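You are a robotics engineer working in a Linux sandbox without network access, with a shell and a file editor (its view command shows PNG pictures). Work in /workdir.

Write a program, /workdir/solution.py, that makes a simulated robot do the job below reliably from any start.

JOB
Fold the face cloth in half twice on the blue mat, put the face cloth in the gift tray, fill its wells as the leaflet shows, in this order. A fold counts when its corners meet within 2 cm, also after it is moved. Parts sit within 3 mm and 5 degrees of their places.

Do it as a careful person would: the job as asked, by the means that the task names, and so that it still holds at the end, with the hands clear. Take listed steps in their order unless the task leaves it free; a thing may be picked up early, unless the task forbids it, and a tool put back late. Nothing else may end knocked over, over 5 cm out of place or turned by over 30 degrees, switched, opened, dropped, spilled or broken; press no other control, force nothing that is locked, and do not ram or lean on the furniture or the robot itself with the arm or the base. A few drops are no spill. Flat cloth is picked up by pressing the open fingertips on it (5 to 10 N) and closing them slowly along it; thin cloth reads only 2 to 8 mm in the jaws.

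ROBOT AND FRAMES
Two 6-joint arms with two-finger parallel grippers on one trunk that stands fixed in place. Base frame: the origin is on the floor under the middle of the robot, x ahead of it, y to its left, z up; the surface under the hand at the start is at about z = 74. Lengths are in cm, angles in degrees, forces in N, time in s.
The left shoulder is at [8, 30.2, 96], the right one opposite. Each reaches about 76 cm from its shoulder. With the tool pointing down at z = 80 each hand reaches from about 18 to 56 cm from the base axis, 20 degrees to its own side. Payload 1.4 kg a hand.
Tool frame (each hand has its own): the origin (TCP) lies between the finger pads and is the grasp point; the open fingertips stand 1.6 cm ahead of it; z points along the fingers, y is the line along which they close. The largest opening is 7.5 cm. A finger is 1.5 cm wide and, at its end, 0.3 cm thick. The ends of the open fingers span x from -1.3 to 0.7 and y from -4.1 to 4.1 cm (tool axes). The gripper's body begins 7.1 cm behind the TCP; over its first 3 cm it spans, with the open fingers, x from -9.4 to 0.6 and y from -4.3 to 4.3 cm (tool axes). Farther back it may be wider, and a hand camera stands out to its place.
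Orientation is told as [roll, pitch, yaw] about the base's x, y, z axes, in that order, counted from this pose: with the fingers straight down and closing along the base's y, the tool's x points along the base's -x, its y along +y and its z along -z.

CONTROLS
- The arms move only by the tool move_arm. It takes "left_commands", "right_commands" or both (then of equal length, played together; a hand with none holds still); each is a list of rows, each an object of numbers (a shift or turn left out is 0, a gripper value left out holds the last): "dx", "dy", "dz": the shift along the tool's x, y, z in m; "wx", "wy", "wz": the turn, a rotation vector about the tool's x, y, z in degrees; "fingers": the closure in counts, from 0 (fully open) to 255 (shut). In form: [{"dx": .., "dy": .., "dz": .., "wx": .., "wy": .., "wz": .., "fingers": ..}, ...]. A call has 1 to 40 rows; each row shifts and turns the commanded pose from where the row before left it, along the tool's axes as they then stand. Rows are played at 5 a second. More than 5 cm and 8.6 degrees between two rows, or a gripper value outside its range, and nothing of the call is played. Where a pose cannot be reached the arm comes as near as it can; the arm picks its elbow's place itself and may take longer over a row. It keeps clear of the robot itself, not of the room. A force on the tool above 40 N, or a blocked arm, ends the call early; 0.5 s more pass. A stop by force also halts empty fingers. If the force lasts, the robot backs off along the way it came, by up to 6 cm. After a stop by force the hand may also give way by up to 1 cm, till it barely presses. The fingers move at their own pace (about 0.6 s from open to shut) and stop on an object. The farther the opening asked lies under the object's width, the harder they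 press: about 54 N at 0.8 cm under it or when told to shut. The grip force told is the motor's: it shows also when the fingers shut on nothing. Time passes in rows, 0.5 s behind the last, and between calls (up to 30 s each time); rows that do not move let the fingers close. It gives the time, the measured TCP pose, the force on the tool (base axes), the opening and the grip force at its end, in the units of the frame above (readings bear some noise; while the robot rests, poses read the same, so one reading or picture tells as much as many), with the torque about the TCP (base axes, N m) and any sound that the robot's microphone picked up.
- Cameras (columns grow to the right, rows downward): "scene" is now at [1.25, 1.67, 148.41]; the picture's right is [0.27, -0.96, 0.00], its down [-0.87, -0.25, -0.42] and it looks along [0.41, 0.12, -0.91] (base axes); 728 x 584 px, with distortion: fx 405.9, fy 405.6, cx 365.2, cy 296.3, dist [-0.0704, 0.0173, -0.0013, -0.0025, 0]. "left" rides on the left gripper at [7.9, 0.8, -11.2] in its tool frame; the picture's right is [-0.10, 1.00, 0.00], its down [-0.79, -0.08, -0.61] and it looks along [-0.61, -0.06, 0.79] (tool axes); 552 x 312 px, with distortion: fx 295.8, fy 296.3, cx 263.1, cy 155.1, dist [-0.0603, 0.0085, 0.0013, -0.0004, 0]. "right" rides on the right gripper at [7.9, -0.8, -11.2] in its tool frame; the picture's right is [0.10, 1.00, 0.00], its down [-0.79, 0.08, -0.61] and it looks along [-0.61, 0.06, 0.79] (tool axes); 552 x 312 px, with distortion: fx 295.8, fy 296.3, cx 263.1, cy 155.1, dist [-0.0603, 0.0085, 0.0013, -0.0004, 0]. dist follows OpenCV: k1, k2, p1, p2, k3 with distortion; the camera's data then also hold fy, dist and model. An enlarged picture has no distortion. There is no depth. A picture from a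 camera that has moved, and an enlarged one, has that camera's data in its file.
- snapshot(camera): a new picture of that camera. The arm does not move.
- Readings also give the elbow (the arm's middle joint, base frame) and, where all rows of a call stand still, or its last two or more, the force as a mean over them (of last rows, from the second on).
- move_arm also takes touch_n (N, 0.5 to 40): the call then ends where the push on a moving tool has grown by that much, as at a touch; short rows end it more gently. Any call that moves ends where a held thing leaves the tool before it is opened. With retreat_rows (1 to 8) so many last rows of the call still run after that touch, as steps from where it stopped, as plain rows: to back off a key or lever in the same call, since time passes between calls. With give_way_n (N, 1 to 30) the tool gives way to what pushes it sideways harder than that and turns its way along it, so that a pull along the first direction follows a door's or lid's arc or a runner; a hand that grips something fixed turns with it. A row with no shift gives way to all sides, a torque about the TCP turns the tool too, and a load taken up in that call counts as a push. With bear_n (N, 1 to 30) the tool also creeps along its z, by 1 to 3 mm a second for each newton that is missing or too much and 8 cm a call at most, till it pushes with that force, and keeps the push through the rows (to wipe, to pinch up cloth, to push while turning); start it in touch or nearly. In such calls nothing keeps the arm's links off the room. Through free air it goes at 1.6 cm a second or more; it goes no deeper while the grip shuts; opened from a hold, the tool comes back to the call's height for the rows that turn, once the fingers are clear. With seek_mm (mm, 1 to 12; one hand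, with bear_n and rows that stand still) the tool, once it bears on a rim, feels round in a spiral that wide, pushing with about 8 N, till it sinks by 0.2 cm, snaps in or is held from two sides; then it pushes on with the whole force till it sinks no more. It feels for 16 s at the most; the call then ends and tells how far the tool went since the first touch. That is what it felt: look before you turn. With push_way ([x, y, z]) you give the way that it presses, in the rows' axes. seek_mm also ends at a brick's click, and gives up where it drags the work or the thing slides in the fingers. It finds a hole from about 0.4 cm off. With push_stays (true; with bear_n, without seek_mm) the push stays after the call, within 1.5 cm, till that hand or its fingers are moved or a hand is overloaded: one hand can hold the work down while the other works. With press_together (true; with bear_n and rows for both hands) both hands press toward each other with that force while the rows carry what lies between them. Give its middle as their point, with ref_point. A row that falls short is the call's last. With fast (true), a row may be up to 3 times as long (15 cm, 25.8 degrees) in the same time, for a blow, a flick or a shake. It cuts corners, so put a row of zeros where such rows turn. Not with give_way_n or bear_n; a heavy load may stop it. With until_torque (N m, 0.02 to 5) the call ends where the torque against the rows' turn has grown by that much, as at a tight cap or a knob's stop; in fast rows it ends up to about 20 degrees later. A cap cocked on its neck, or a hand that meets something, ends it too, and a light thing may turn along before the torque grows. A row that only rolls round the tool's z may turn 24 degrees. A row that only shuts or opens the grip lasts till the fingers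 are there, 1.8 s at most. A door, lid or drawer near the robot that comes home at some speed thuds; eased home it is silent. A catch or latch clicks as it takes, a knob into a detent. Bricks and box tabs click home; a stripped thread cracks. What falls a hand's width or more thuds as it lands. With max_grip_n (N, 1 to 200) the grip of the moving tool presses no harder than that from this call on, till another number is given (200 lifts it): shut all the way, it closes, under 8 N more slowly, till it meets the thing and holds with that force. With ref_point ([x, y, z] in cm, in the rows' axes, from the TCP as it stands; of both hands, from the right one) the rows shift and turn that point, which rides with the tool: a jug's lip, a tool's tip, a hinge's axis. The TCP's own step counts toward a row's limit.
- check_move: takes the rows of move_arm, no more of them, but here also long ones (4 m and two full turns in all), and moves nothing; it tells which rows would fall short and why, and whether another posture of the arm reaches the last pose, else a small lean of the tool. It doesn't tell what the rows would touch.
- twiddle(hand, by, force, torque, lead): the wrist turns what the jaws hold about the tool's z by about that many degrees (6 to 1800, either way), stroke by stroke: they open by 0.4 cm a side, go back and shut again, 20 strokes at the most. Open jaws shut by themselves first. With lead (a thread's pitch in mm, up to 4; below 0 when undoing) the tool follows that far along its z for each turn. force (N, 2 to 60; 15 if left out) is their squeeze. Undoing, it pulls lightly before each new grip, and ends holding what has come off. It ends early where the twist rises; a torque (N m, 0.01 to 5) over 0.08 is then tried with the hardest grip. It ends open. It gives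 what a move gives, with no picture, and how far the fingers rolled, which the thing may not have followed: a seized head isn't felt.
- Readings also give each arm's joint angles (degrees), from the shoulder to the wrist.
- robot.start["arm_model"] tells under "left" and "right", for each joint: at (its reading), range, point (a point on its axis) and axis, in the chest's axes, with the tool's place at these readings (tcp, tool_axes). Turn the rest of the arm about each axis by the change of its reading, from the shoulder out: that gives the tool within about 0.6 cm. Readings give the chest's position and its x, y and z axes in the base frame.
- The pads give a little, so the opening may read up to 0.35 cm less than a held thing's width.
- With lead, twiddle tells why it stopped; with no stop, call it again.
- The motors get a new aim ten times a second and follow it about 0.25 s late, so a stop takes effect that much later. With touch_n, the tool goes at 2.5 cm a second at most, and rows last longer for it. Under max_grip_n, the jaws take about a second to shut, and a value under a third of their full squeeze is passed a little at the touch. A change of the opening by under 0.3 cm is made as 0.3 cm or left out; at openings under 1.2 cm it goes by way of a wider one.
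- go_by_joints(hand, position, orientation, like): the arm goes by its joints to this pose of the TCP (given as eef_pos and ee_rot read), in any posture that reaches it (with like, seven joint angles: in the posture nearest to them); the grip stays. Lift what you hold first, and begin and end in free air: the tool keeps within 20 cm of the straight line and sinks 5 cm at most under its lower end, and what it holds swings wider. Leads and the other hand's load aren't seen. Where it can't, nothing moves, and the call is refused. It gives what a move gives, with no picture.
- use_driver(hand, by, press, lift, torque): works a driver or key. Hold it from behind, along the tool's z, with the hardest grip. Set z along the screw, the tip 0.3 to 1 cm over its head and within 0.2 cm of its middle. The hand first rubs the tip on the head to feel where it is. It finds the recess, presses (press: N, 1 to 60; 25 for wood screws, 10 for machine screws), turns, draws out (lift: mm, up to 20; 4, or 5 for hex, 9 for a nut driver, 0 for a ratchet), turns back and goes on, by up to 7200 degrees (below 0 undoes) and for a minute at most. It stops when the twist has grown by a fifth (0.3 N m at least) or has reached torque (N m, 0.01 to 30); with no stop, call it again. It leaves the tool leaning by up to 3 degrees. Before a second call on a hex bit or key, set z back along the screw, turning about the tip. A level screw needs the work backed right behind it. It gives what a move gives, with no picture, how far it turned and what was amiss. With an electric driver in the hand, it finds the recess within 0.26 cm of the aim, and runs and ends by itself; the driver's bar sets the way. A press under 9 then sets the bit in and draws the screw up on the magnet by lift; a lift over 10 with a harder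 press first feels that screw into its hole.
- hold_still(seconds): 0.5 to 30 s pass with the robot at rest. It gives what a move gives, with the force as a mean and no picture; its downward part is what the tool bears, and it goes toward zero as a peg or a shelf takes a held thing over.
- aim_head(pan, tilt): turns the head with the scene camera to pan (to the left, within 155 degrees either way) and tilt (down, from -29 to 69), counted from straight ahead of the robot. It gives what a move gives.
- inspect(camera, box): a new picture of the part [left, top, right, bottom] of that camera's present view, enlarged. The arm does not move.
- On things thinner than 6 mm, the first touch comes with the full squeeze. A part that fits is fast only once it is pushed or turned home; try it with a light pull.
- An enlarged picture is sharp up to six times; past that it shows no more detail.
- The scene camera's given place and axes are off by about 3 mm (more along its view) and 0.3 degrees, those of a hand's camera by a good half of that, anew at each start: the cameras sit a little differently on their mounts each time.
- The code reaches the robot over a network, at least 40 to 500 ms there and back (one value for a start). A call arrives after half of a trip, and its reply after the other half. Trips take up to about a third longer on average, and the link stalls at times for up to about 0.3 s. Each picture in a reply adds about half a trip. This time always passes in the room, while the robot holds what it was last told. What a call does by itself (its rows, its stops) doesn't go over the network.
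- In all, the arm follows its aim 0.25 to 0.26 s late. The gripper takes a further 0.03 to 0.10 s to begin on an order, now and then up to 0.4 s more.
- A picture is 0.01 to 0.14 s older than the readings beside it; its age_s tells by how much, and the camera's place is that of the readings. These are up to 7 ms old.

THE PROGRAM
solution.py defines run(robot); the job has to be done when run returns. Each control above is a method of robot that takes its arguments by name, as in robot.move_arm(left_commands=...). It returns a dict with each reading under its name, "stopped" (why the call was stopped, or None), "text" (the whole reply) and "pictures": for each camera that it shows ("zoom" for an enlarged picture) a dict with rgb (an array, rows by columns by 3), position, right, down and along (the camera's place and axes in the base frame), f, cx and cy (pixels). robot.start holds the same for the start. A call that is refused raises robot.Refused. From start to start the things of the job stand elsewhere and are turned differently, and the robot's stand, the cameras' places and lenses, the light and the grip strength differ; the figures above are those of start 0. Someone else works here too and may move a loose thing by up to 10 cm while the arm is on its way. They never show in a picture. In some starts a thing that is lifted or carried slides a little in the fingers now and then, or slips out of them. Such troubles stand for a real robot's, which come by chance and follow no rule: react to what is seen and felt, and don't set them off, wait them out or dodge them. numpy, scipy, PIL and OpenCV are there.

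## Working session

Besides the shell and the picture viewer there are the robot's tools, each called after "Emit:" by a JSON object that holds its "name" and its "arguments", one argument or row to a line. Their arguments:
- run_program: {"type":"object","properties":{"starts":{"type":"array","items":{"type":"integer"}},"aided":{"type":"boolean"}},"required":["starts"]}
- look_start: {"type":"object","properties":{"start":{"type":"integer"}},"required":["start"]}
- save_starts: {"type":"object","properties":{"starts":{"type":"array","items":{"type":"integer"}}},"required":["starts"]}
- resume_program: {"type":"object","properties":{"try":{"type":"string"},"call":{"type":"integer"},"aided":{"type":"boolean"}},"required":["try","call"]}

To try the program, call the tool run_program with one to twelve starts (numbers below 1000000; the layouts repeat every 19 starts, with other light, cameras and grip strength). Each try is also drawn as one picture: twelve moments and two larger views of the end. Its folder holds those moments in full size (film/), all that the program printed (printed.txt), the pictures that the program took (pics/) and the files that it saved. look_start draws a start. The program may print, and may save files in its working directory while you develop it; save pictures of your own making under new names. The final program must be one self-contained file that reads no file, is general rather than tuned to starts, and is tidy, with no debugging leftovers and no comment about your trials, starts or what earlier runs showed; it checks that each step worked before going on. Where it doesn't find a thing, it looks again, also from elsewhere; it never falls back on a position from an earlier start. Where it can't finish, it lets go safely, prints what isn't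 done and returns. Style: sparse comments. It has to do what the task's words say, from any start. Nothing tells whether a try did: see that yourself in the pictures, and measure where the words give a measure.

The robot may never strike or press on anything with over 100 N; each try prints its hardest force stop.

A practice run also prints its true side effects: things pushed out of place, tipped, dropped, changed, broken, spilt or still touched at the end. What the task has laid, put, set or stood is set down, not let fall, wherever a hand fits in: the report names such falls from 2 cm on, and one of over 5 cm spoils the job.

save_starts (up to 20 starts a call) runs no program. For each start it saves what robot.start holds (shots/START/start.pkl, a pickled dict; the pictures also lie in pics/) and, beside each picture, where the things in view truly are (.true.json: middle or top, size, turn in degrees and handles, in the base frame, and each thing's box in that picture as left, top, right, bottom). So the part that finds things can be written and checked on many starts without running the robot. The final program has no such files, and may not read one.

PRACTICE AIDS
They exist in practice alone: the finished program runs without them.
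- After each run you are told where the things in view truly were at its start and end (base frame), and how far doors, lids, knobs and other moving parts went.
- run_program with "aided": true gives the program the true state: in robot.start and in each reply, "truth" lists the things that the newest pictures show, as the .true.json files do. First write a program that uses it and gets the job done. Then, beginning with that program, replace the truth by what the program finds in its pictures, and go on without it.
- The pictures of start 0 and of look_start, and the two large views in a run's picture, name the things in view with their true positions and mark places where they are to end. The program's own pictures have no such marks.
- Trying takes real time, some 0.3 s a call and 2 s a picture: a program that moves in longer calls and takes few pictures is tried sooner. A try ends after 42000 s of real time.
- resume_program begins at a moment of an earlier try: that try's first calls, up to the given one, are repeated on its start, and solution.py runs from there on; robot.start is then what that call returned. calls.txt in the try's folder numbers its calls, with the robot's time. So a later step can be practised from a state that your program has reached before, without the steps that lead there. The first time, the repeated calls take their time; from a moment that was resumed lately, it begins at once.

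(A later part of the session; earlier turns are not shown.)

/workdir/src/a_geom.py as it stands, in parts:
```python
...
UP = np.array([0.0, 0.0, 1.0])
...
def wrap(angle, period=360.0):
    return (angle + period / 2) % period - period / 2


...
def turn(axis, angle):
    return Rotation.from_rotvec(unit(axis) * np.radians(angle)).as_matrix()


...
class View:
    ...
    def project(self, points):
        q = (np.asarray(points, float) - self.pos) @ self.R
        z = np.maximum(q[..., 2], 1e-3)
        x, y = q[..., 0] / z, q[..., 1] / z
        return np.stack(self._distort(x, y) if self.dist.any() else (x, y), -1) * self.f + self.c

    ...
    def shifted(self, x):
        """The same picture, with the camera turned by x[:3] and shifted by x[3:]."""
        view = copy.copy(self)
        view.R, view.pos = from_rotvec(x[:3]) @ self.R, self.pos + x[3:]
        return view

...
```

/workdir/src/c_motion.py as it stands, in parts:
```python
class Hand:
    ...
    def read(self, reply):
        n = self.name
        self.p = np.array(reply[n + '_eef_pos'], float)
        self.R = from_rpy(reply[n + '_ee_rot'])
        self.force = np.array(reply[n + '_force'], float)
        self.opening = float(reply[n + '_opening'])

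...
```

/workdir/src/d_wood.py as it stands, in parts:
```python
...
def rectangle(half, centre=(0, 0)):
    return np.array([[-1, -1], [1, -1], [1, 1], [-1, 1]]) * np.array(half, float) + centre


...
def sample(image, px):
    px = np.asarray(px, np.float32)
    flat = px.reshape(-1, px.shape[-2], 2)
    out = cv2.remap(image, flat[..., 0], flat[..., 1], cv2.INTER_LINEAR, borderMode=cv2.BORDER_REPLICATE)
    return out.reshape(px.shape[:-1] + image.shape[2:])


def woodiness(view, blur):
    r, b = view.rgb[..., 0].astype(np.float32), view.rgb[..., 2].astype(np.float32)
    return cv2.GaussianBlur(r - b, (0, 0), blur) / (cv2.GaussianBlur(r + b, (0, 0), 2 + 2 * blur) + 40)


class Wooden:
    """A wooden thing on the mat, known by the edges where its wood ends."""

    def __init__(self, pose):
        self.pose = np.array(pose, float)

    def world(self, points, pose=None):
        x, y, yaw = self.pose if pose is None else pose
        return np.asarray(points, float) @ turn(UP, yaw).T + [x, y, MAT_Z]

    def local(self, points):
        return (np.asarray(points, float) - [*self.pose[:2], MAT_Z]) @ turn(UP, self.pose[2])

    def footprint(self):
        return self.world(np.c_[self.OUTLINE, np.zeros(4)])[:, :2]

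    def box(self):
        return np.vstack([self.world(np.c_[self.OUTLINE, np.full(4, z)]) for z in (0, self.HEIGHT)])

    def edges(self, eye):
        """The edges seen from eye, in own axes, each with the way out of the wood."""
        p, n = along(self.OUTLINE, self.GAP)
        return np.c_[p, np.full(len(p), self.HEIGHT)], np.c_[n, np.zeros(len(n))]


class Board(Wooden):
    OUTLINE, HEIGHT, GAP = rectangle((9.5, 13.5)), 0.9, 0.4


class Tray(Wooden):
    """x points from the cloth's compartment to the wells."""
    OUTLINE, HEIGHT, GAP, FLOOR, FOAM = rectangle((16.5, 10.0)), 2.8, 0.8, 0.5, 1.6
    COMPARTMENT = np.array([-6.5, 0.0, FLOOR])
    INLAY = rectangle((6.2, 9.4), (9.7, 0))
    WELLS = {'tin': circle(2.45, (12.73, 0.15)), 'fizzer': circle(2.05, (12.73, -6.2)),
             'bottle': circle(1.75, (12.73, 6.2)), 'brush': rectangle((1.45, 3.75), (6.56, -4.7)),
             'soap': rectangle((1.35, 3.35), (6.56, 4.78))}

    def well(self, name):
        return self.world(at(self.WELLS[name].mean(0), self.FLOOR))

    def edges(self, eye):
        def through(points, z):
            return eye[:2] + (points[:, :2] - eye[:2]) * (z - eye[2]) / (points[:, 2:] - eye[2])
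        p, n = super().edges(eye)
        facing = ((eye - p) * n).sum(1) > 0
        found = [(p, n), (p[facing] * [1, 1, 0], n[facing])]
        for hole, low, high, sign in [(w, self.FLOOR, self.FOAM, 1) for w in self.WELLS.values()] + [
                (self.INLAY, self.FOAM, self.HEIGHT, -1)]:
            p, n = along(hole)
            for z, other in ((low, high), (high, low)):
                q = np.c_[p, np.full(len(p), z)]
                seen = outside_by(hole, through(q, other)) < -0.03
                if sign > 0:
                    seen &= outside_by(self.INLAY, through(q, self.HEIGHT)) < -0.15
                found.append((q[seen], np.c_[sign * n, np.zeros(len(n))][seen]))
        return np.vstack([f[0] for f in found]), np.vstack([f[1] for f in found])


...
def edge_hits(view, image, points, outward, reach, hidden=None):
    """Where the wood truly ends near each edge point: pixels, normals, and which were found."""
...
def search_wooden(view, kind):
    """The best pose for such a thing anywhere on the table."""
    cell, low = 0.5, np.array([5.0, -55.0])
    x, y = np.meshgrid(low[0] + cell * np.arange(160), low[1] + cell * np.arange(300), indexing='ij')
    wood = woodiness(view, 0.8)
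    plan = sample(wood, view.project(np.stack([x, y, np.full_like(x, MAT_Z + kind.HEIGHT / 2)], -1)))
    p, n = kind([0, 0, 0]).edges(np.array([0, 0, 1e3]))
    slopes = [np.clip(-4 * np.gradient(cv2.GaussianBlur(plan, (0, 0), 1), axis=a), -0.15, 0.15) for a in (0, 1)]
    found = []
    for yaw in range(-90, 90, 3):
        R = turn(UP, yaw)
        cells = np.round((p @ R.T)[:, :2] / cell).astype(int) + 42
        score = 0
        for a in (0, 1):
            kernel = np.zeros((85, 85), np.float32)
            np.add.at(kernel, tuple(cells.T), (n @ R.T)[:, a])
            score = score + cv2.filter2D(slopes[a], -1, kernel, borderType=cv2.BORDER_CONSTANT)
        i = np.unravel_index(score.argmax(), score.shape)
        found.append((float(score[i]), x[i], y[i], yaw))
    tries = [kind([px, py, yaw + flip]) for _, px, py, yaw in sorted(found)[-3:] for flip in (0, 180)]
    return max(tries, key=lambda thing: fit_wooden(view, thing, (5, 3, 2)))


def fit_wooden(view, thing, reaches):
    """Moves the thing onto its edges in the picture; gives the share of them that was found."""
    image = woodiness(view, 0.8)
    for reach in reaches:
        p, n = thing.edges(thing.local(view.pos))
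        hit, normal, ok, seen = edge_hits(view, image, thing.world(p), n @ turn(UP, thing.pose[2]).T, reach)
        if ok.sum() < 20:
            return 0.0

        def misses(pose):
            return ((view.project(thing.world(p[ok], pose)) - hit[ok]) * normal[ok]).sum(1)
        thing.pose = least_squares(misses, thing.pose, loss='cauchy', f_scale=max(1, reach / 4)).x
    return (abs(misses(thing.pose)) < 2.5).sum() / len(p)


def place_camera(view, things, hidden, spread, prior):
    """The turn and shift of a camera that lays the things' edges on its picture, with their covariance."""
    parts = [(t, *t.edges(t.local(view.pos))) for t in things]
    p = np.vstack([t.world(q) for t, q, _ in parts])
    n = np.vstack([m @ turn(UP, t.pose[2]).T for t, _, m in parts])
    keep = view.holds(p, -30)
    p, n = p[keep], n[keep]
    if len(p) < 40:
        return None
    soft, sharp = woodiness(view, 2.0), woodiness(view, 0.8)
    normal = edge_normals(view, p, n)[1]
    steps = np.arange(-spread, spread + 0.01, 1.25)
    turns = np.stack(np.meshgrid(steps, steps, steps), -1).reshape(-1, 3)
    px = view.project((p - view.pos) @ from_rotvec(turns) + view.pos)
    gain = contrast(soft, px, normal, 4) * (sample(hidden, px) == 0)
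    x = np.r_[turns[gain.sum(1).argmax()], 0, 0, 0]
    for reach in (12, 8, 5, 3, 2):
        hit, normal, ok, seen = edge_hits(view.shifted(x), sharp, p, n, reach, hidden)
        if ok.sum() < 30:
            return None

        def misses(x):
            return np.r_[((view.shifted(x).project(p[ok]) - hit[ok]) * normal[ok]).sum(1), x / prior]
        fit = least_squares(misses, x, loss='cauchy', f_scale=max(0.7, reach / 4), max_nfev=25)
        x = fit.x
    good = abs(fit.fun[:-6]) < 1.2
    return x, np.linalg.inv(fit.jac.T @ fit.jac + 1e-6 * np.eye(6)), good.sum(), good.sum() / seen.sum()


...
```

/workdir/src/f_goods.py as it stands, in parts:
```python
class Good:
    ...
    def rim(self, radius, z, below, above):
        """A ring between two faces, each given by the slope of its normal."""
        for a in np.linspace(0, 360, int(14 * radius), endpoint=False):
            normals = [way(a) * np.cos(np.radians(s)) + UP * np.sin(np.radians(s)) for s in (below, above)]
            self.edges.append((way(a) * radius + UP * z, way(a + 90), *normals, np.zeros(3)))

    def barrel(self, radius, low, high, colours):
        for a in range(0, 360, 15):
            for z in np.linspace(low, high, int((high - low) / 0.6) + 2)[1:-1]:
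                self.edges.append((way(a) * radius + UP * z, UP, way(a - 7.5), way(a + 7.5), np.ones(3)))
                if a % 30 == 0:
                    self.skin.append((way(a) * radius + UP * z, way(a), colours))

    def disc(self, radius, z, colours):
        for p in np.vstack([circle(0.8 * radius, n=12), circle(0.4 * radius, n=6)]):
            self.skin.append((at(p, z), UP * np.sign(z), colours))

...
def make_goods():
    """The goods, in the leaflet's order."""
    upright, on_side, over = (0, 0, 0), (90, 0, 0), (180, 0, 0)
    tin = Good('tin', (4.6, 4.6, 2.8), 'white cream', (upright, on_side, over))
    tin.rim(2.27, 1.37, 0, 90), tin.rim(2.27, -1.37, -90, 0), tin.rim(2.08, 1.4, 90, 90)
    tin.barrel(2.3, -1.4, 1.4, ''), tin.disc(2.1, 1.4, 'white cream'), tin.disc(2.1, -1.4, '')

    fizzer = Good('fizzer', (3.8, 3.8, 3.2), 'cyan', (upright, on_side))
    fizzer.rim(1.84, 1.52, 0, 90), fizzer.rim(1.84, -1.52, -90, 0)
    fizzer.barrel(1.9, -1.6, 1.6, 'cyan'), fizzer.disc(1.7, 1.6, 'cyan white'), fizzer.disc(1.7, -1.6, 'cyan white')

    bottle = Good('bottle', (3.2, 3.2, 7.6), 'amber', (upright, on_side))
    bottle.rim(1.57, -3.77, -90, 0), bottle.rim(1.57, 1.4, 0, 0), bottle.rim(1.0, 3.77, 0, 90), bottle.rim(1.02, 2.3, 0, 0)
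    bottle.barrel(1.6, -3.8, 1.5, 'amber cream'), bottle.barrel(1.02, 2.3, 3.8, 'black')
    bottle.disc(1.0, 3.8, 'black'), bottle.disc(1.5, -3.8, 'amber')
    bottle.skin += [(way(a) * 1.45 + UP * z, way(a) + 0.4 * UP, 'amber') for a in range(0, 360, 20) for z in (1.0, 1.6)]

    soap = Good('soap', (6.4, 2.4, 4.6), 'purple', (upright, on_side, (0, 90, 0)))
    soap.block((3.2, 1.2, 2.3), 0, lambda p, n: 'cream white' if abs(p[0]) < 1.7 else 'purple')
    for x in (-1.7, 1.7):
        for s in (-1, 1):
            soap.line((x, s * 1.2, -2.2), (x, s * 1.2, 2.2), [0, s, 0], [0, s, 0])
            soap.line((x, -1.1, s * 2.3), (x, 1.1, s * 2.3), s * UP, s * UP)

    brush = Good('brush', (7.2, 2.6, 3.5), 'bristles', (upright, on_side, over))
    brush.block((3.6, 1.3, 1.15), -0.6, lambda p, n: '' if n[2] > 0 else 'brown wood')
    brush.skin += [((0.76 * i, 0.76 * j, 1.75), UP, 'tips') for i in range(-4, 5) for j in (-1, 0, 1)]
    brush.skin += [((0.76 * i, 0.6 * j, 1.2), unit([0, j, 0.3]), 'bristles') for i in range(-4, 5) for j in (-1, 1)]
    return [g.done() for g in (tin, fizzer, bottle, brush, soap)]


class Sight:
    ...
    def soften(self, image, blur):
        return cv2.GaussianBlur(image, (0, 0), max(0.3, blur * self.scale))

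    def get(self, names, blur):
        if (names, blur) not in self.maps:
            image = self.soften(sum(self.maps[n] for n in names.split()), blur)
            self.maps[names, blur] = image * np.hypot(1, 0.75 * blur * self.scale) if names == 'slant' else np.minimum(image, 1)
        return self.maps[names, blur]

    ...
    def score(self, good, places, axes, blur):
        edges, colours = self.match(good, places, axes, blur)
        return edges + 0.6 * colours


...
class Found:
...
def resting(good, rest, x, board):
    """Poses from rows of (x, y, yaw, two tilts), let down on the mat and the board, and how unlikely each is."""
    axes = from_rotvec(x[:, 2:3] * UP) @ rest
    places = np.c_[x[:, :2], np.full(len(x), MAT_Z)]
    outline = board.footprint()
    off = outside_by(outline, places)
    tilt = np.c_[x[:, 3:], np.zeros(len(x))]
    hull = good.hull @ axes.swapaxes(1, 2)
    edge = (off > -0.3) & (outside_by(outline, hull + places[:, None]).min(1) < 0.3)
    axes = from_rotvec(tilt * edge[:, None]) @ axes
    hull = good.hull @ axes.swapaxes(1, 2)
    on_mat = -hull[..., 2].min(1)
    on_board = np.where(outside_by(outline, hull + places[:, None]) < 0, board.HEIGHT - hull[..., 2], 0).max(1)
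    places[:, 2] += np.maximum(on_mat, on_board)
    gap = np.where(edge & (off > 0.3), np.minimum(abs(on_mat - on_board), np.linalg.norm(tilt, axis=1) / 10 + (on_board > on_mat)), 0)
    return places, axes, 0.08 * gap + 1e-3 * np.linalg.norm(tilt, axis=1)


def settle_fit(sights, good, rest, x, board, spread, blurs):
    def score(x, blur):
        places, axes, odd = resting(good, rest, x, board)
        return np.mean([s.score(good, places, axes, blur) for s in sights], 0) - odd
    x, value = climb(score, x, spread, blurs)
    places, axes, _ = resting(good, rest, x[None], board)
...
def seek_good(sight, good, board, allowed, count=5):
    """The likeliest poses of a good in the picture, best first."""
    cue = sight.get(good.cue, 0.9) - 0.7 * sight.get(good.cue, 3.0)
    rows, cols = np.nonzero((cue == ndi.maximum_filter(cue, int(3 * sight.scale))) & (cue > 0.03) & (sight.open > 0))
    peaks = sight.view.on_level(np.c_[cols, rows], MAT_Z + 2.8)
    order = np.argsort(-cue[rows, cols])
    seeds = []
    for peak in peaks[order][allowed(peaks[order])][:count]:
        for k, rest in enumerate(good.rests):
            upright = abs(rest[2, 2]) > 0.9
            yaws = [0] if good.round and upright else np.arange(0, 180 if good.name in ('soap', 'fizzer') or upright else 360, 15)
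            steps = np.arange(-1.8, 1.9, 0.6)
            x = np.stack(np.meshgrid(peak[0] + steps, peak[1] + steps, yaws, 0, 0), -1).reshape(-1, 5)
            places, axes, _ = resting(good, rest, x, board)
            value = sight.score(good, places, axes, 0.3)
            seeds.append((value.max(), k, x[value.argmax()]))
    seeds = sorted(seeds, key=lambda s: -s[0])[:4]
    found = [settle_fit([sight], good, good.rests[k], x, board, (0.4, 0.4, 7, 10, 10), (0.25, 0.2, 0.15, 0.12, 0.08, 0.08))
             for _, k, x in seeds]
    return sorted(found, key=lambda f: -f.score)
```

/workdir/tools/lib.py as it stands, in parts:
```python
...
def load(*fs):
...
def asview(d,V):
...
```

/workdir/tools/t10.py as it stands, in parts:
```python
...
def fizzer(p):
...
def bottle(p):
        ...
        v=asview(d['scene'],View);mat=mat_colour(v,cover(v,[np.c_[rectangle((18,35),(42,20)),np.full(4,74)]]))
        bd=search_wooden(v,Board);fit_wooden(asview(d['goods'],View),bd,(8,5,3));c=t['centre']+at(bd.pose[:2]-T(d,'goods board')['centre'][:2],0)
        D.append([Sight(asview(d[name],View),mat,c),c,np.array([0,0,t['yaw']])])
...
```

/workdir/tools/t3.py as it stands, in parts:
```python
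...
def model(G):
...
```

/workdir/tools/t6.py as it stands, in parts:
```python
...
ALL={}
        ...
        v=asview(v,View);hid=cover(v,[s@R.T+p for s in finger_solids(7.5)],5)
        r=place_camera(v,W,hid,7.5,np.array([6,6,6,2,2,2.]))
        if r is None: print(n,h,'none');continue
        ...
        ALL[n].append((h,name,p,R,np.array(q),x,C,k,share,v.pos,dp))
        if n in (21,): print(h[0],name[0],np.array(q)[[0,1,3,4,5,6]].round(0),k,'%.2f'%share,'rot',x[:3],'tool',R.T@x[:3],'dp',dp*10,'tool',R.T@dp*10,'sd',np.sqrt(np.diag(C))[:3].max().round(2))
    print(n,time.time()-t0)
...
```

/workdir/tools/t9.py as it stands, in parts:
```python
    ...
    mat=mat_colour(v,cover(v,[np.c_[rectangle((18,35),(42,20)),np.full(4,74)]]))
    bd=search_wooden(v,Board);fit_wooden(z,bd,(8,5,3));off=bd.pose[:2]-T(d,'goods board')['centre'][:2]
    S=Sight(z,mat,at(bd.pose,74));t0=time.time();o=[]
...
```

View /workdir/pics/a.png

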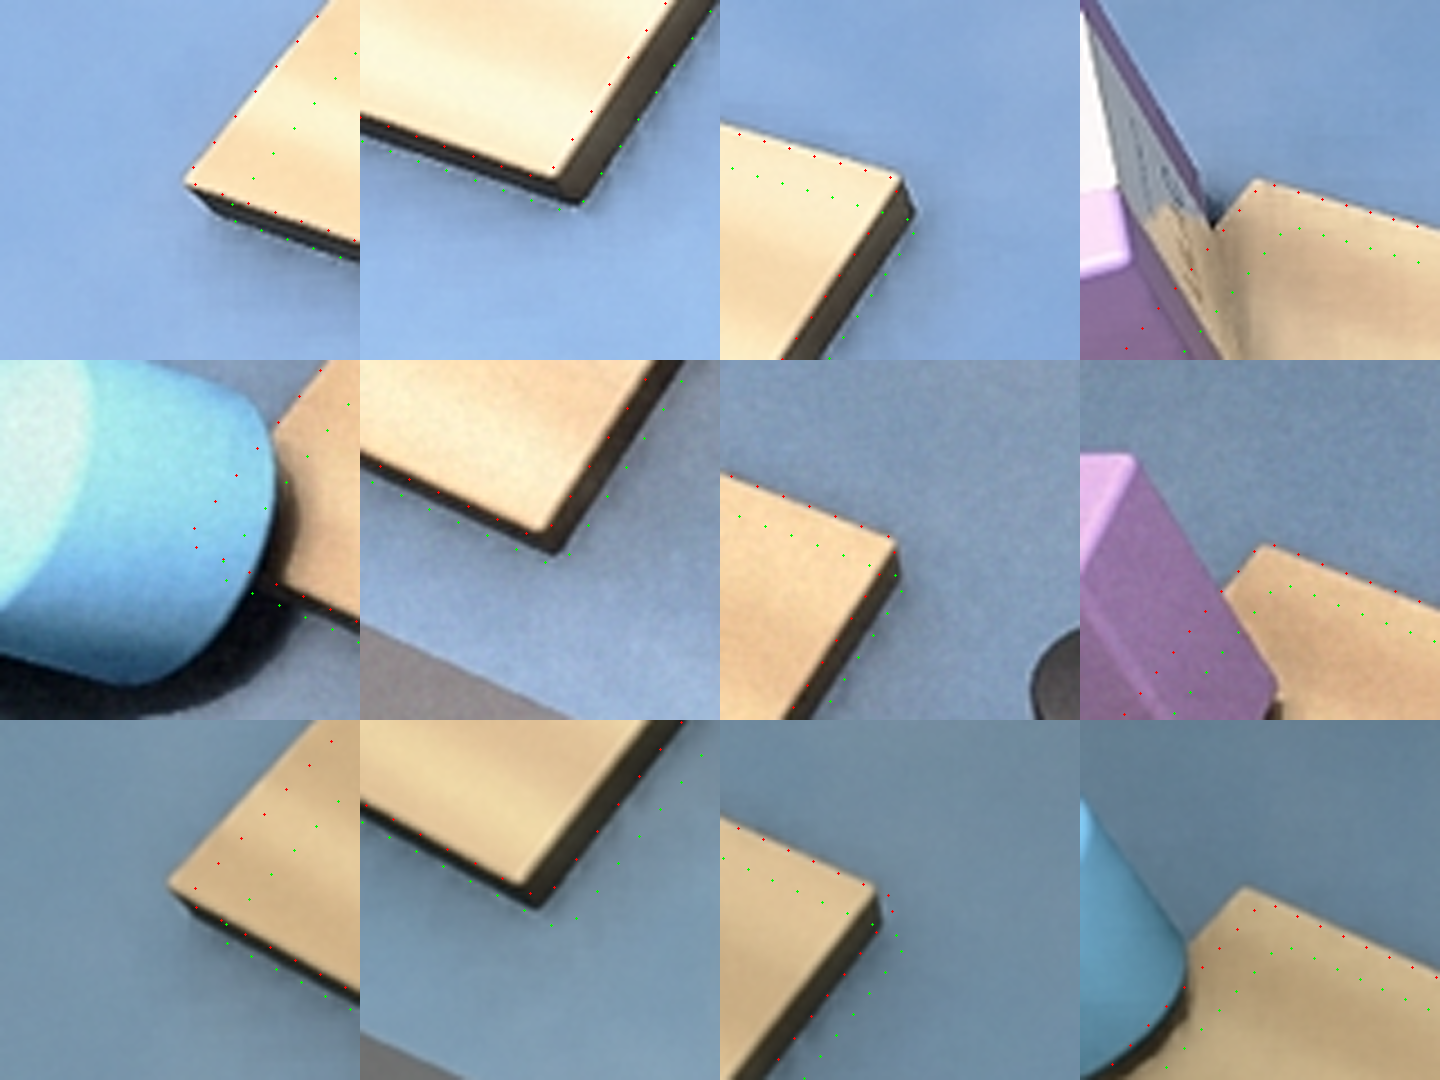

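```bash
cd /workdir && python3 - <<'E'
s=open('/workdir/src/d_wood.py').read()
s=s.replace('''        return np.c_[p, np.full(len(p), self.HEIGHT)], np.c_[n, np.zeros(len(n))]
''','''        facing = ((eye[:2] - p) * n).sum(1) > 0.2 * eye[2]
        z = np.r_[np.full(len(p), self.HEIGHT), np.zeros(facing.sum())]
        return np.c_[np.vstack([p, p[facing]]), z], np.c_[np.vstack([n, n[facing]]), 0 * z]
''')
s=s.replace('''        p, n = super().edges(eye)
        facing = ((eye - p) * n).sum(1) > 0
        found = [(p, n), (p[facing] * [1, 1, 0], n[facing])]
''','''        found = [super().edges(eye)]
''')
a=s.index('def fit_wooden');b=s.index('def place_camera')
s=s[:a]+'''def fit_wooden(pairs, reaches, free_camera=False):
    """Moves each thing onto its edges in its picture. Gives the shares of them found, and the camera's error."""
    images = [woodiness(view, 0.8) for view, _ in pairs]
    prior = np.array([0.3, 0.3, 0.3, 0.3, 0.3, 0.6]) if free_camera else np.full(6, 1e-3)
    error = np.zeros(6)
    for reach in reaches:
        hits = []
        for (view, thing), image in zip(pairs, images):
            p, n = thing.edges(thing.local(view.pos))
            hit, normal, ok, _ = edge_hits(view.shifted(error), image, thing.world(p), n @ turn(UP, thing.pose[2]).T, reach)
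            hits.append((p[ok], hit[ok], normal[ok], len(p)))

        def misses(x):
            return [((view.shifted(x[:6]).project(thing.world(p, pose)) - hit) * normal).sum(1)
                    for (view, thing), (p, hit, normal, _), pose in zip(pairs, hits, x[6:].reshape(-1, 3))]
        x = least_squares(lambda x: np.concatenate(misses(x) + [2 * x[:6] / prior]),
                          np.concatenate([error] + [thing.pose for _, thing in pairs]),
                          loss='soft_l1' if reach > 4 else 'cauchy', max_nfev=30).x
        error = x[:6]
        for (_, thing), pose in zip(pairs, x[6:].reshape(-1, 3)):
            thing.pose = pose
    return [(abs(m) < 2).sum() / h[3] for m, h in zip(misses(x), hits)], error


'''+s[b:]
s=s.replace("fit_wooden(view, thing, (5, 3, 2)))","fit_wooden([(view, thing)], (4, 3, 2))[0][0])")
open('/workdir/src/d_wood.py','w').write(s)
E
cat > tools/t5.py <<'E'
import sys,time; sys.path.insert(0,'tools')
from lib import *
load('a_geom','d_wood'); np.set_printoptions(precision=2,suppress=True,linewidth=200)
def T(d,n,k='centre'): return [t for t in d['truth'] if t['name']==n and k in t][0]
E=[]
for n in range(19):
    d=pickle.load(open(f'data/survey{n}.pkl','rb')); v=asview(d['scene'],View);o=[];t0=time.time()
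    W=[search_wooden(v,k) for k in(Tray,Board)]
    s,x=fit_wooden([(asview(d['gift tray'],View),W[0]),(asview(d['goods'],View),W[1])],(10,6,4,3,2),True)
    e=[np.r_[w.pose[:2]-T(d,name)['centre'][:2],wrap(w.pose[2]-T(d,name)['yaw']-off,p)] for w,name,off,p in zip(W,('gift tray','goods board'),(90,0),(360,180))]
    if n<6: print(n,*e,np.array(s),x,'%.1f'%(time.time()-t0))
    E.append(np.r_[e[0],e[1],e[1]-e[0],s]);d['fix']=x;d['wood']=[w.pose for w in W];pickle.dump(d,open(f'data/survey{n}.pkl','wb'))
print(np.mean(E,0),np.std(E,0),np.min(E,0),sep='\n')
E
python3 tools/t5.py
```

```text
0 [-0.31  0.84 -0.27] [-0.19  0.99 -0.08] [0.97 0.67] [ 0.31  0.21 -0.   -0.    0.    0.15] 1.2
1 [ 0.11  0.72 -0.06] [0.38 0.71 0.06] [0.83 0.67] [ 0.61  0.03 -0.   -0.   -0.   -0.26] 1.4
2 [-0.46  0.    0.2 ] [-0.53  0.01 -0.27] [0.87 0.79] [0.13 0.35 0.   0.   0.   0.48] 1.1
3 [-0.6   0.23  0.27] [-0.39  0.47 -0.27] [0.97 0.69] [ 0.02  0.44  0.   -0.    0.    0.25] 1.1
4 [-1.05 -0.07 -0.18] [-0.62  0.16 -0.32] [0.95 0.65] [ 0.07  0.72  0.   -0.    0.   -0.07] 1.2
5 [-0.76  0.09 -0.04] [-0.61  0.24 -0.57] [0.96 0.73] [ 0.5   0.3  -0.    0.   -0.    0.17] 1.4
[-0.16  0.37 -0.04 -0.25  0.42 -0.04 -0.09  0.05  0.    0.88  0.72]
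[1.02 0.3  0.37 0.97 0.31 0.41 0.75 0.2  0.51 0.15 0.1 ]
[-1.05 -0.07 -0.78 -1.21 -0.24 -0.81 -2.92 -0.64 -0.54  0.33  0.46]
```

```bash
cd /workdir && python3 - <<'E'
s=open('/workdir/src/d_wood.py').read()
a=s.index('def fit_wooden');b=s.index('def place_camera')
s=s[:a]+'''def fit_wooden(view, thing, reaches):
    """Moves the thing onto its edges in the picture; gives the share of them that was found."""
    image, x = woodiness(view, 0.8), np.r_[thing.pose, 1.0]
    for reach in reaches:
        p, n = thing.edges(thing.local(view.pos))
        hit, normal, ok, _ = edge_hits(view, image, thing.world(p * x[3]), n @ turn(UP, x[2]).T, reach)
        if ok.sum() < 20:
            return 0.0

        def misses(x):
            off = view.project(thing.world(p[ok] * x[3], x[:3])) - hit[ok]
            return np.r_[(off * normal[ok]).sum(1), 300 * (x[3] - 1)]
        x = least_squares(misses, x, loss='soft_l1' if reach > 3 else 'cauchy', max_nfev=30).x
        thing.pose = x[:3]
    return (abs(misses(x)) < 1.5).sum() / len(p)


'''+s[b:]
s=s.replace("fit_wooden([(view, thing)], (4, 3, 2))[0][0])","fit_wooden(view, thing, (5, 4, 3, 2)))")
s=s.replace("sorted(found)[-3:]","sorted(found)[-4:]")
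open('/workdir/src/d_wood.py','w').write(s)
E
cat > tools/t5.py <<'E'
import sys,time; sys.path.insert(0,'tools')
from lib import *
load('a_geom','d_wood'); np.set_printoptions(precision=2,suppress=True,linewidth=200)
def T(d,n,k='centre'): return [t for t in d['truth'] if t['name']==n and k in t][0]
E=[]
for n in range(19):
    d=pickle.load(open(f'data/survey{n}.pkl','rb')); v=asview(d['scene'],View);o=[];t0=time.time()
    W=[search_wooden(v,k) for k in(Tray,Board)]
    s=[fit_wooden(asview(d[k],View),w,(10,6,4,3,2)) for k,w in zip(('gift tray','goods'),W)]
    e=[np.r_[w.pose[:2]-T(d,name)['centre'][:2],wrap(w.pose[2]-T(d,name)['yaw']-off,p)] for w,name,off,p in zip(W,('gift tray','goods board'),(90,0),(360,180))]
    if min(s)<.6: print(n,*e,np.array(s),'%.1f'%(time.time()-t0))
    E.append(np.r_[e[0],e[1],e[1]-e[0],s]);d['wood']=[w.pose for w in W];pickle.dump(d,open(f'data/survey{n}.pkl','wb'))
print(np.mean(E,0),np.std(E,0),np.min(E,0),sep='\n')
E
python3 tools/t5.py
```

```text
0 [ 0.01  0.44 -0.28] [-0.06  0.38  0.15] [0.91 0.55] 1.4
1 [ 0.34 -0.18  0.11] [ 0.23 -0.39  0.1 ] [0.71 0.55] 1.4
3 [0.   0.19 0.22] [ 0.23  0.43 -0.01] [0.86 0.58] 1.3
4 [ 0.13 -0.3  -0.37] [0.63 0.33 0.02] [0.81 0.55] 1.6
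6 [-0.02  0.36  0.09] [-0.44 -0.06  0.2 ] [0.78 0.58] 1.7
10 [-0.38 -0.03 -0.1 ] [-0.58 -0.11  0.66] [0.84 0.57] 1.2
11 [-0.   -0.31 -0.8 ] [ 0.09 -0.53 -0.12] [0.7 0.6] 1.1
16 [ 0.1  -0.04 -0.03] [ 0.88 -0.71 -0.2 ] [0.74 0.39] 1.4
18 [-0.26  0.38  0.21] [-0.38  0.47  0.11] [0.88 0.58] 1.1
[-0.04  0.04 -0.02 -0.02  0.03  0.06  0.02 -0.01  0.08  0.84  0.64]
[0.23 0.33 0.34 0.43 0.45 0.31 0.32 0.3  0.31 0.07 0.11]
[-0.48 -0.58 -0.8  -0.58 -0.77 -0.42 -0.52 -0.67 -0.38  0.7   0.39]
```

```bash
cd /workdir && python3 - <<'E'
s=open('/workdir/src/d_wood.py').read()
a=s.index('def woodiness');b=s.index('class Wooden')
s=s[:a]+s[b:]
s=s.replace('''        facing = ((eye[:2] - p) * n).sum(1) > 0.2 * eye[2]
        z = np.r_[np.full(len(p), self.HEIGHT), np.zeros(facing.sum())]
        return np.c_[np.vstack([p, p[facing]]), z], np.c_[np.vstack([n, n[facing]]), 0 * z]
''','''        return np.c_[p, np.full(len(p), self.HEIGHT)], np.c_[n, np.zeros(len(n))]

    def tone(self, view, blur):
        """A picture in which this wood is lighter than what borders on it."""
        r, b = view.rgb[..., 0].astype(np.float32), view.rgb[..., 2].astype(np.float32)
        return cv2.GaussianBlur(r - self.BLUE * b, (0, 0), blur) / (cv2.GaussianBlur(r + b, (0, 0), 4 + 2 * blur) + 40)
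''')
s=s.replace("OUTLINE, HEIGHT, GAP = rectangle((9.5, 13.5)), 0.9, 0.4","OUTLINE, HEIGHT, GAP, BLUE = rectangle((9.5, 13.5)), 0.9, 0.4, 0.3")
s=s.replace("OUTLINE, HEIGHT, GAP, FLOOR, FOAM = rectangle((16.5, 10.0)), 2.8, 0.8, 0.5, 1.6","OUTLINE, HEIGHT, GAP, BLUE = rectangle((16.5, 10.0)), 2.8, 0.8, 1.0\n    FLOOR, FOAM = 0.5, 1.6")
s=s.replace('''        found = [super().edges(eye)]
''','''        p, n = super().edges(eye)
        facing = ((eye - p) * n).sum(1) > 0.2 * eye[2]
        found = [(p, n), (p[facing] * [1, 1, 0], n[facing])]
''')
s=s.replace('''    wood = woodiness(view, 0.8)
    plan = sample(wood,''','''    model = kind([0, 0, 0])
    plan = sample(model.tone(view, 0.8),''').replace("p, n = kind([0, 0, 0]).edges","p, n = model.edges")
s=s.replace("image, x = woodiness(view, 0.8),","image, x = thing.tone(view, 0.8),")
s=s.replace('''def place_camera(view, things, hidden''','''def place_camera(view, thing, hidden''').replace("lays the things' edges","lays the thing's edges")
s=s.replace('''    parts = [(t, *t.edges(t.local(view.pos))) for t in things]
    p = np.vstack([t.world(q) for t, q, _ in parts])
    n = np.vstack([m @ turn(UP, t.pose[2]).T for t, _, m in parts])
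''','''    p, n = thing.edges(thing.local(view.pos))
    p, n = thing.world(p), n @ turn(UP, thing.pose[2]).T
''').replace("woodiness(view, 2.0), woodiness(view, 0.8)","thing.tone(view, 2.0), thing.tone(view, 0.8)")
open('/workdir/src/d_wood.py','w').write(s)
for f in('t9','t10'):
    s=open(f'/workdir/tools/{f}.py').read()
    s=s.replace("bd=search_wooden(v,Board);fit_wooden(z,bd,(8,5,3));","bd=Board(d['wood'][1]);").replace("bd=search_wooden(v,Board);fit_wooden(asview(d['goods'],View),bd,(8,5,3));","bd=Board(d['wood'][1]);")
    open(f'/workdir/tools/{f}.py','w').write(s)
E
python3 tools/t5.py; python3 tools/t10.py; sed -i "s/place_camera(v,W,hid/place_camera(v,W[name=='board'],hid/; s/if n in (21,): print/if n in (27,37) and h=='left': print/" tools/t6.py; python3 tools/t6.py | cut -c1-150
```

```text
[-0.04  0.04 -0.02 -0.08  0.    0.04 -0.04 -0.04  0.05  0.84  0.87]
[0.23 0.33 0.34 0.38 0.43 0.31 0.27 0.27 0.29 0.06 0.05]
[-0.48 -0.58 -0.76 -0.68 -0.86 -0.48 -0.56 -0.49 -0.32  0.7   0.7 ]
balm tin 16 [ 2.21  1.41  2.23 -1.41  2.22  2.21] 1.36 bias [-0.04 -0.05] sd [0.09 0.11]
bath fizzer 11 [ 1.84  1.11  1.85  1.88 -1.54] 1.29 bias [ 0.01 -0.  ] sd [0.06 0.06]
bath oil bottle 18 [ 1.69 -3.77  1.57  1.11  0.96  3.77  2.26  1.56  0.88  0.46] 1.17 bias [0.02 0.  ] sd [0.09 0.09]
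nail brush 12 [ 3.6   1.3   0.55 -1.67  0.75  0.72  1.83] 1.20 bias [-0.01 -0.  ] sd [0.07 0.08]
lilac soap 14 [3.16 1.2  2.34 1.78] 1.20 bias [-0.04 -0.04] sd [0.06 0.07]
21 3.265704870223999
29 3.3329861164093018
45 3.0983328819274902
l t [ 45.  57.  55.  52.  89. -54.] 131 0.78 rot [ 2.9 -0.5 -2.5] tool [0.5 2.3 3. ] dp [-0.4  4.5  1.8] tool [ 4.  -0.6 -2.8] sd 0.24
l t [ 43.  52.  62.  56.  80. -28.] 162 0.87 rot [ 2.1 -0.5 -2.8] tool [-0.5  2.1  2.8] dp [1.6 6.9 0.4] tool [ 5.8  3.6 -2.1] sd 0.2
l t [53. 50. 59. 63. 94. -6.] 190 0.92 rot [ 2.3 -0.1 -3.1] tool [-0.8  1.6  3.4] dp [ 0.2  4.6 -0. ] tool [ 3.8  2.5 -0.3] sd 0.25
l t [49. 60. 51. 58. 77. 14.] 144 0.93 rot [ 1.7 -0.5 -2.8] tool [-1.3  1.4  2.7] dp [ 1.1  6.5 -3.8] tool [3.3 6.7 1.6] sd 0.17
l t [60. 42. 82. 40. 97. 24.] 174 0.87 rot [ 2.7 -0.2 -2.7] tool [-1.4  1.4  3.3] dp [ 0.8  7.9 -1.4] tool [4.1 6.9 0.1] sd 0.14
l t [63. 58. 55. 43. 94. 86.] 120 0.90 rot [ 3.  -1.  -2.2] tool [-2.1 -1.   3.1] dp [-0.   5.6 -7.7] tool [-1.6  7.8  5.1] sd 0.32
l b [-33.  -6. 141.  38.  70.  45.] 50 0.88 rot [-0.9  0.8 -2.5] tool [-1.   1.8  1.9] dp [-7.2 -5.6 -1.7] tool [6.9 6.2 0.9] sd 3.81
l b [-18.   9. 120.  55.  82.  60.] 50 0.56 rot [ 0.9  0.8 -2. ] tool [-1.3 -0.7  1.8] dp [38.7 -5.4 -4.7] tool [ -2.8 -39.    4.5] sd 4.39
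l b [ 10.  -1. 129.  52.  97.  88.] 70 0.59 rot [ 1.3 -0.3 -4. ] tool [ 0.5 -1.4  4. ] dp [28.2 -0.6 -4.7] tool [ -4.4 -27.8   5.2] sd 1.35
l b [ -2. -17. 144.  35.  91.  92.] 58 0.53 rot [ 1.4  0.1 -3.3] tool [ 0.  -0.4  3.6] dp [32.6 -4.5 -3. ] tool [  6.7 -29.8  12.6] sd 2.48
l b [-12.  -5. 140.  27.  87.  99.] 66 0.99 rot [ 1.1  1.5 -2.7] tool [-1.3 -0.7  2.9] dp [-7.2 -6.3 -0.8] tool [ 3.4  8.9 -1.6] sd 1.93
l b [ -2.   9. 104.  65.  85. 101.] 53 0.52 rot [-1.5 -2.1 -4.3] tool [1.3 2.  4.4] dp [23.2 -4.5 18.6] tool [ 11.5 -21.5 -17.7] sd 4.5
l b [-14.  32.  91.  66.  85. 104.] 35 0.70 rot [-1.   1.1 -2.2] tool [-1.5 -0.1  2.2] dp [-3.6 -2.3 -0.8] tool [0.3 4.1 1.6] sd 3.86
27 2.652773380279541
31 2.6860361099243164
l t [ 41.  43.  80.  48.  83. -39.] 189 0.91 rot [-1.6 -0.1  0.6] tool [ 0.1 -1.6 -0.7] dp [-3.4 -1.2  0.2] tool [-0.6 -3.6 -0.1] sd 0.2
l t [ 44.  37.  84.  52.  87. -26.] 213 0.92 rot [-1.7  0.   0.7] tool [ 0.5 -1.5 -0.8] dp [-4.  -2.   0.5] tool [-0.5 -4.4 -0.5] sd 0.18
l t [51. 49. 57. 78. 90.  5.] 149 0.98 rot [-0.9 -0.1  1.9] tool [ 0.6 -0.7 -1.9] dp [-6.1 -7.  -1.6] tool [-1.  -9.2  1.6] sd 0.33
l t [ 58.  43.  78.  55. 102.  11.] 126 0.95 rot [-1.3  0.8  0.9] tool [ 1.4 -0.2 -1.1] dp [-6.7 -3.7 -1.9] tool [ 2.  -7.6  0.3] sd 0.3
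l t [53. 45. 65. 71. 90. 12.] 155 0.99 rot [-1.3  0.3  1.5] tool [ 1.2 -0.6 -1.5] dp [-4.2 -3.8 -1.5] tool [ 0.7 -5.6  1.5] sd 0.31
l t [53. 40. 80. 55. 91. 13.] 136 0.92 rot [-1.1  0.2  1.6] tool [ 0.8 -0.6 -1.7] dp [-6.2 -4.6 -1.3] tool [ 1.9 -7.5  1.2] sd 0.35
l b [-24.   0. 128.  55.  88.  39.] 64 0.98 rot [-0.3 -3.3  1.2] tool [ 3.2 -1.2 -1. ] dp [-1.9  0.9  2.8] tool [ 0.2  2.1 -2.8] sd 3.4
l b [-24.  16. 115.  57.  88.  54.] 63 0.84 rot [-1.9 -3.2  1.6] tool [ 3.7  1.4 -1.1] dp [-3.2  7.5 -1.3] tool [-6.8  4.6  1. ] sd 3.73
l b [-19.  15. 106.  70.  85.  62.] 50 0.68 rot [ 0.2 -5.7  0.5] tool [ 5.6 -1.   0.2] dp [15.7  0.3 -1. ] tool [ -2.7 -15.5  -1.5] sd 3.16
l b [ -3. -12. 135.  45.  92.  91.] 52 0.87 rot [-1.5 -3.  -0.2] tool [ 2.8  1.7 -0.2] dp [ 9.7  2.3 -0.4] tool [-1.6 -9.5  2.5] sd 1.81
l b [-23.  20. 105.  57.  82.  92.] 35 0.76 rot [ 0.7 -1.6  0.9] tool [ 1.8  0.1 -0.7] dp [ 1.4  1.  -0.2] tool [-0.4 -1.7  0.1] sd 3.36
l b [ 12. -11. 142.  36. 105. 108.] 76 0.96 rot [-2.3 -1.9 -0.1] tool [ 1.5  2.4 -0.9] dp [11.7  0.1  2. ] tool [  1.3 -11.7   1.3] sd 1.7
l b [-24.  43.  74.  77.  82. 104.] 32 0.71 rot [ 1.3 -0.6  2.1] tool [ 1.4 -0.1 -2.1] dp [ 2.3  1.1 -0.2] tool [ 0.6 -2.4 -0.5] sd 3.6
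37 3.2924253940582275
```

```bash
cd /workdir && python3 - <<'E'
s=open('/workdir/src/f_goods.py').read()
s=s.replace("tin.rim(2.27, 1.37, 0, 90), tin.rim(2.27, -1.37, -90, 0), tin.rim(2.08, 1.4, 90, 90)","tin.rim(2.22, 1.38, 0, 90), tin.rim(2.24, -1.4, -90, 0)").replace("tin.barrel(2.3,","tin.barrel(2.24,")
s=s.replace("fizzer.rim(1.84, 1.52, 0, 90), fizzer.rim(1.84, -1.52, -90, 0)","fizzer.rim(1.84, 1.11, 0, 80), fizzer.rim(1.87, -1.54, -90, 0)").replace("fizzer.barrel(1.9, -1.6, 1.6, 'cyan'), fizzer.disc(1.7, 1.6,","fizzer.barrel(1.86, -1.6, 1.2, 'cyan'), fizzer.disc(1.6, 1.45,").replace("'cyan', (upright, on_side))","'cyan', (upright, on_side, over))")
s=s.replace("bottle.rim(1.57, -3.77, -90, 0), bottle.rim(1.57, 1.4, 0, 0), bottle.rim(1.0, 3.77, 0, 90), bottle.rim(1.02, 2.3, 0, 0)","bottle.rim(1.6, -3.77, -90, 0), bottle.rim(1.57, 1.12, 0, 25), bottle.rim(0.96, 3.77, 0, 90), bottle.rim(0.96, 2.28, 0, 0)").replace("bottle.barrel(1.6, -3.8, 1.5, 'amber cream'), bottle.barrel(1.02,","bottle.barrel(1.57, -3.8, 1.2, 'amber cream'), bottle.barrel(0.94,").replace("bottle.disc(1.0, 3.8","bottle.disc(0.95, 3.8").replace("for z in (1.0, 1.6)]","for z in (0.8, 1.3)]")
s=s.replace("for x in (-1.7, 1.7)","for x in (-1.77, 1.77)").replace("(3.6, 1.3, 1.15), -0.6","(3.6, 1.3, 1.13), -0.58").replace("((0.76 * i, 0.76 * j, 1.75)","((0.75 * i, 0.72 * j, 1.8)").replace("((0.76 * i, 0.6 * j","((0.75 * i, 0.6 * j")
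s=s.replace('''        return np.mean([s.score(good, places, axes, blur) for s in sights], 0) - odd
''','''        return np.mean([s.score(good, places, axes, blur) for s in sights], 0) - odd - 0.06 * (rest[2, 2] < 0.9)
''')
open('/workdir/src/f_goods.py','w').write(s)
E
python3 tools/t9.py "range(19)" | sed 's/,[0-9]//g; s/  */ /g; s/0\././g'
```

```text
0 ti -0 -0 -0, t0/0 1.26(1.02)>1.35 | fi 0 0 0, t0/0 1.29(1.23)>1.37 | bo 0 -0, -0, t0/0 1.20(.88)>1.26 | br 0 1 0 t9/8 .87(.78)>1.16 | so 0 0 -0, t0/0 1.15(.59)>1.21 9s
1 ti -0 -0 -0, t0/0 1.28(.90)>1.33 | fi -0 -0 0, t0/0 1.33(1.27)>1.38 | bo 0, 0 -0, t0/0 1.13(.58)>1.19 | br 0 0 -0 t9/10 1.09(.84)>1.24 | so -0 -0 0 t0/0 1.18(.95)>1.22 8s
2 ti -0 0, -0, t0/0 1.24(.82)>1.34 | fi 0 -0 0, t0/0 1.25(1.18)>1.33 | bo -0, -1 -0, t0/0 1.25(1.00)>1.31 | br 0 -1 0 t0/0 1.16(.95)>1.21 | so -0 -1 -0, t0/0 1.16(.65)>1.20 8s
3 ti -0, -0 0 t19/21 1.26(1.10)>1.32 | fi 0 0 -0 t17/20 1.26(1.20)>1.36 | bo -0 -0 -0, t0/0 1.17(.53)>1.20 | br -0 -0 0 t0/0 1.20(1.00)>1.32 | so 0 0 -0, t0/0 1.18(.99)>1.23 8s
4 ti -1 -3, -0, t0/0 1.28(.86)>1.36 | fi 0 -0 0, t0/0 1.31(1.25)>1.37 | bo -2 -1 -0, t0/0 1.15(.45)>1.19 | br -1 -0 0 t0/0 1.16(.90)>1.24 | so -0 1, -0, t0/0 1.14(.56)>1.15 8s
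5 ti -0 1 -0, t0/0 1.28(.87)>1.36 | fi 0 -0 -0 t17/19 1.27(1.18)>1.33 | bo 0 2 -0, t0/0 1.17(.55)>1.24 | br -1, 1 0 t0/0 1.03(.78)>1.02 | so -1 -1 -0, t0/0 1.11(.51)>1.15 8s
6 ti 0 1 -0, t0/0 1.30(.88)>1.36 | fi 0 -0 0, t0/0 1.31(1.24)>1.37 | bo 1 0 -0, t0/0 1.11(.51)>1.18 | br -0 -0 0 t0/0 1.14(.88)>1.19 | so -0 -1 -0, t0/0 1.08(.53)>1.12 8s
7 ti 0 0 -0, t0/0 1.29(.86)>1.31 | fi -0 0 -0 t18/21 1.23(1.16)>1.33 | bo 1 0 -0, t0/0 1.23(.84)>1.28 | br 3 0 1 t24/10 1.12(.91)>1.11 | so -0 0 -0, t0/0 1.14(.97)>1.14 8s
8 ti -0 -1 -0, t0/0 1.17(.85)>1.22 | fi 0 0 0 t27/32 1.20(1.16)>1.10 | bo 0 -1 -0, t0/0 1.14(.55)>1.22 | br -1, -1 -0 t8/9 1.12(.87)>1.14 | so 1 0 -0 t12/13 1.15(.86)>1.10 7s
9 ti -0 -1 -0, t0/0 1.26(.87)>1.33 | fi 0 1, -0 t19/21 1.27(1.19)>1.32 | bo 0 -0 -0, t0/0 1.21(.88)>1.32 | br 21 -14 1, t180/0 .83(.80)>.85 | so 1 1 -0 t12/13 1.24(.82)>1.29 9s
10 ti 0 0 -0, t0/0 1.30(.88)>1.35 | fi 0 -0 0, t0/0 1.27(1.21)>1.34 | bo -0 0 -0, t0/0 1.22(.93)>1.30 | br 0 0 -0 t10/10 1.05(.88)>1.17 | so -1, -0 -0, t0/0 1.04(.56)>1.09 9s
11 ti -1 0, -0, t0/0 1.28(.87)>1.33 | fi -0 0 0, t0/0 1.30(1.23)>1.35 | bo -0 0 -0, t0/0 1.20(.81)>1.29 | br -0 0 0 t0/0 1.17(.98)>1.26 | so -0 0 -0, t0/0 1.14(.90)>1.20 8s
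12 ti -1 -1 -0, t0/0 1.25(.97)>1.34 | fi -0 0 0 t22/23 1.24(1.19)>1.33 | bo 0 -0 -0, t0/0 1.21(.82)>1.32 | br -0 0 0 t0/0 1.11(.86)>1.15 | so -0 -0 -0, t0/0 1.04(.54)>1.11 9s
13 ti 1 0 -0, t0/0 1.20(.87)>1.33 | fi -1, 1 0, t0/0 1.30(1.24)>1.36 | bo 1 -0 -0 t89/90 .87(.45)>1.03 | br 1 1 0 t0/0 1.13(.95)>1.17 | so -0 -1 0, t89/90 1.25(.91)>1.30 8s
14 ti -0 -0 0 t15/16 1.22(.79)>1.34 | fi -0, 0 0, t0/0 1.30(1.24)>1.36 | bo -0 0 -0, t0/0 1.21(.86)>1.22 | br -1 -2 0, t5/9 1.12(.90)>1.19 | so -0 0 0, t89/90 1.21(1.07)>1.26 8s
15 ti 1 -0 -0, t0/0 1.29(.84)>1.19 | fi -0 -0 0, t0/0 1.28(1.21)>1.21 | bo 1 0 -0, t0/0 1.12(.75)>1.21 | br 0 -0, 0 t0/0 1.22(1.03)>1.27 | so 0 0 -0, t0/0 1.16(.62)>1.12 10s
16 ti -0 1, -0, t0/0 1.29(.86)>1.35 | fi 1 0 0, t0/0 1.31(1.25)>1.37 | bo -0 0 -0, t0/0 1.15(.49)>1.23 | br -1 0 -0 t11/9 1.16(.94)>1.21 | so 0 -0 -0, t0/0 1.20(.94)>1.23 8s
17 ti -0 -0 -0, t0/0 1.26(.95)>1.36 | fi 0 -0 0 t19/23 1.18(1.14)>1.29 | bo -0 0 -0, t0/0 1.16(.60)>1.21 | br -0, -0 0 t0/0 1.19(.96)>1.28 | so -0 -0 -0, t0/0 1.30(.87)>1.33 8s
18 ti 0 -0, 0 t16/17 1.27(.87)>1.33 | fi 0 -0 0 t22/24 1.30(1.20)>1.35 | bo 0 -0, -0, t0/0 1.10(.51)>1.18 | br 0 -0 0 t0/0 1.18(.93)>1.24 | so 0 0 -0 t14/14 1.32(.85)>1.37 9s
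```

```bash
cd /workdir && python3 - <<'E'
s=open('/workdir/src/f_goods.py').read()
s=s.replace('''            image = self.soften(sum(self.maps[n] for n in names.split()), blur)
''','''            image = sum(self.maps[n] for n in names.split())
            if names == 'tips':
                image = ndi.maximum_filter(image, 1 + 2 * int(2.2 * blur * self.scale))
            image = self.soften(image, blur)
''')
s=s.replace("'cyan', (upright, on_side, over))","'cyan', (upright, on_side))")
s=s.replace("180 if good.name in ('soap', 'fizzer') or upright else 360","180 if good.name == 'soap' or upright else 360")
s=s.replace('''    seeds = sorted(seeds, key=lambda s: -s[0])[:4]
''','''    seeds.sort(key=lambda s: -s[0])
    seeds = [s for s in seeds if s[1] == 0][:2] + [s for s in seeds if s[1] > 0][:3]
''')
s=s.replace("0.08 * gap + 1e-3 *","0.08 * gap + (1e-3 if good.round else 3e-3) *")
open('/workdir/src/f_goods.py','w').write(s)
E
python3 tools/t9.py "range(19)" | sed 's/,[0-9]//g; s/  */ /g; s/0\././g' | cut -d'|' -f4,5 | paste - - 
```

```text
 br 1, 1 -0, t9/8 .97(.76)>1.15 | so 0 0 -0, t0/0 1.15(.61)>1.21 12s	 br 0 0 -0 t9/10 1.07(.83)>1.22 | so -0 -0 0, t0/0 1.18(.91)>1.22 9s
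 br 0 -1 0 t0/0 1.16(.95)>1.21 | so -0 -1 -0, t0/0 1.16(.65)>1.20 9s	 br -0 -0 0 t0/0 1.20(1.00)>1.32 | so 0 0 -0, t0/0 1.18(.95)>1.23 9s
 br -1 -0 0 t0/0 1.16(.94)>1.24 | so -0 1, -0, t0/0 1.14(.56)>1.15 9s	 br -1, 1 0 t0/0 1.03(.78)>1.02 | so -1 -1 -0, t0/0 1.11(.51)>1.15 10s
 br -0 -0 0 t0/0 1.14(.87)>1.19 | so -0 -1 -0, t0/0 1.08(.53)>1.12 10s	 br 2 0 0 t15/10 1.10(.89)>1.05 | so -0 0 -0, t0/0 1.15(.97)>1.14 12s
 br -1 -1 -0 t8/9 1.11(.87)>1.12 | so 1 0 -0 t12/13 1.13(.79)>1.08 9s	 br 0 -0 0 t0/0 1.21(.84)>1.31 | so 1 1 -0 t12/13 1.21(.80)>1.26 10s
 br 0 0 -0 t11/10 1.01(.86)>1.15 | so -1, -1, -0, t0/0 1.04(.57)>1.09 10s	 br -0 0 0 t0/0 1.17(.98)>1.26 | so -0 0 -0, t0/0 1.14(.90)>1.20 10s
 br -0 0 0 t0/0 1.11(.89)>1.15 | so -0 -0 -0, t0/0 1.04(.55)>1.11 11s	 br 1 1 0 t0/0 1.13(.95)>1.17 | so -0 -1 0, t89/90 1.25(.91)>1.30 13s
 br -1 -2 0 t5/9 1.11(.91)>1.18 | so -0 0 0, t89/90 1.21(1.07)>1.26 13s	 br 0 -0, 0 t0/0 1.22(1.03)>1.27 | so 0 0 -0, t0/0 1.16(.60)>1.12 11s
 br -1 0 -0 t11/9 1.13(.93)>1.18 | so 0 -0 -0, t0/0 1.20(.93)>1.23 9s	 br -0, -0 0 t0/0 1.19(.96)>1.28 | so -0 -0 -0, t0/0 1.30(.87)>1.33 10s
 br 0, -0 0 t0/0 1.18(.93)>1.24 | so 0 0 -0 t13/14 1.30(.78)>1.35 10s	
```

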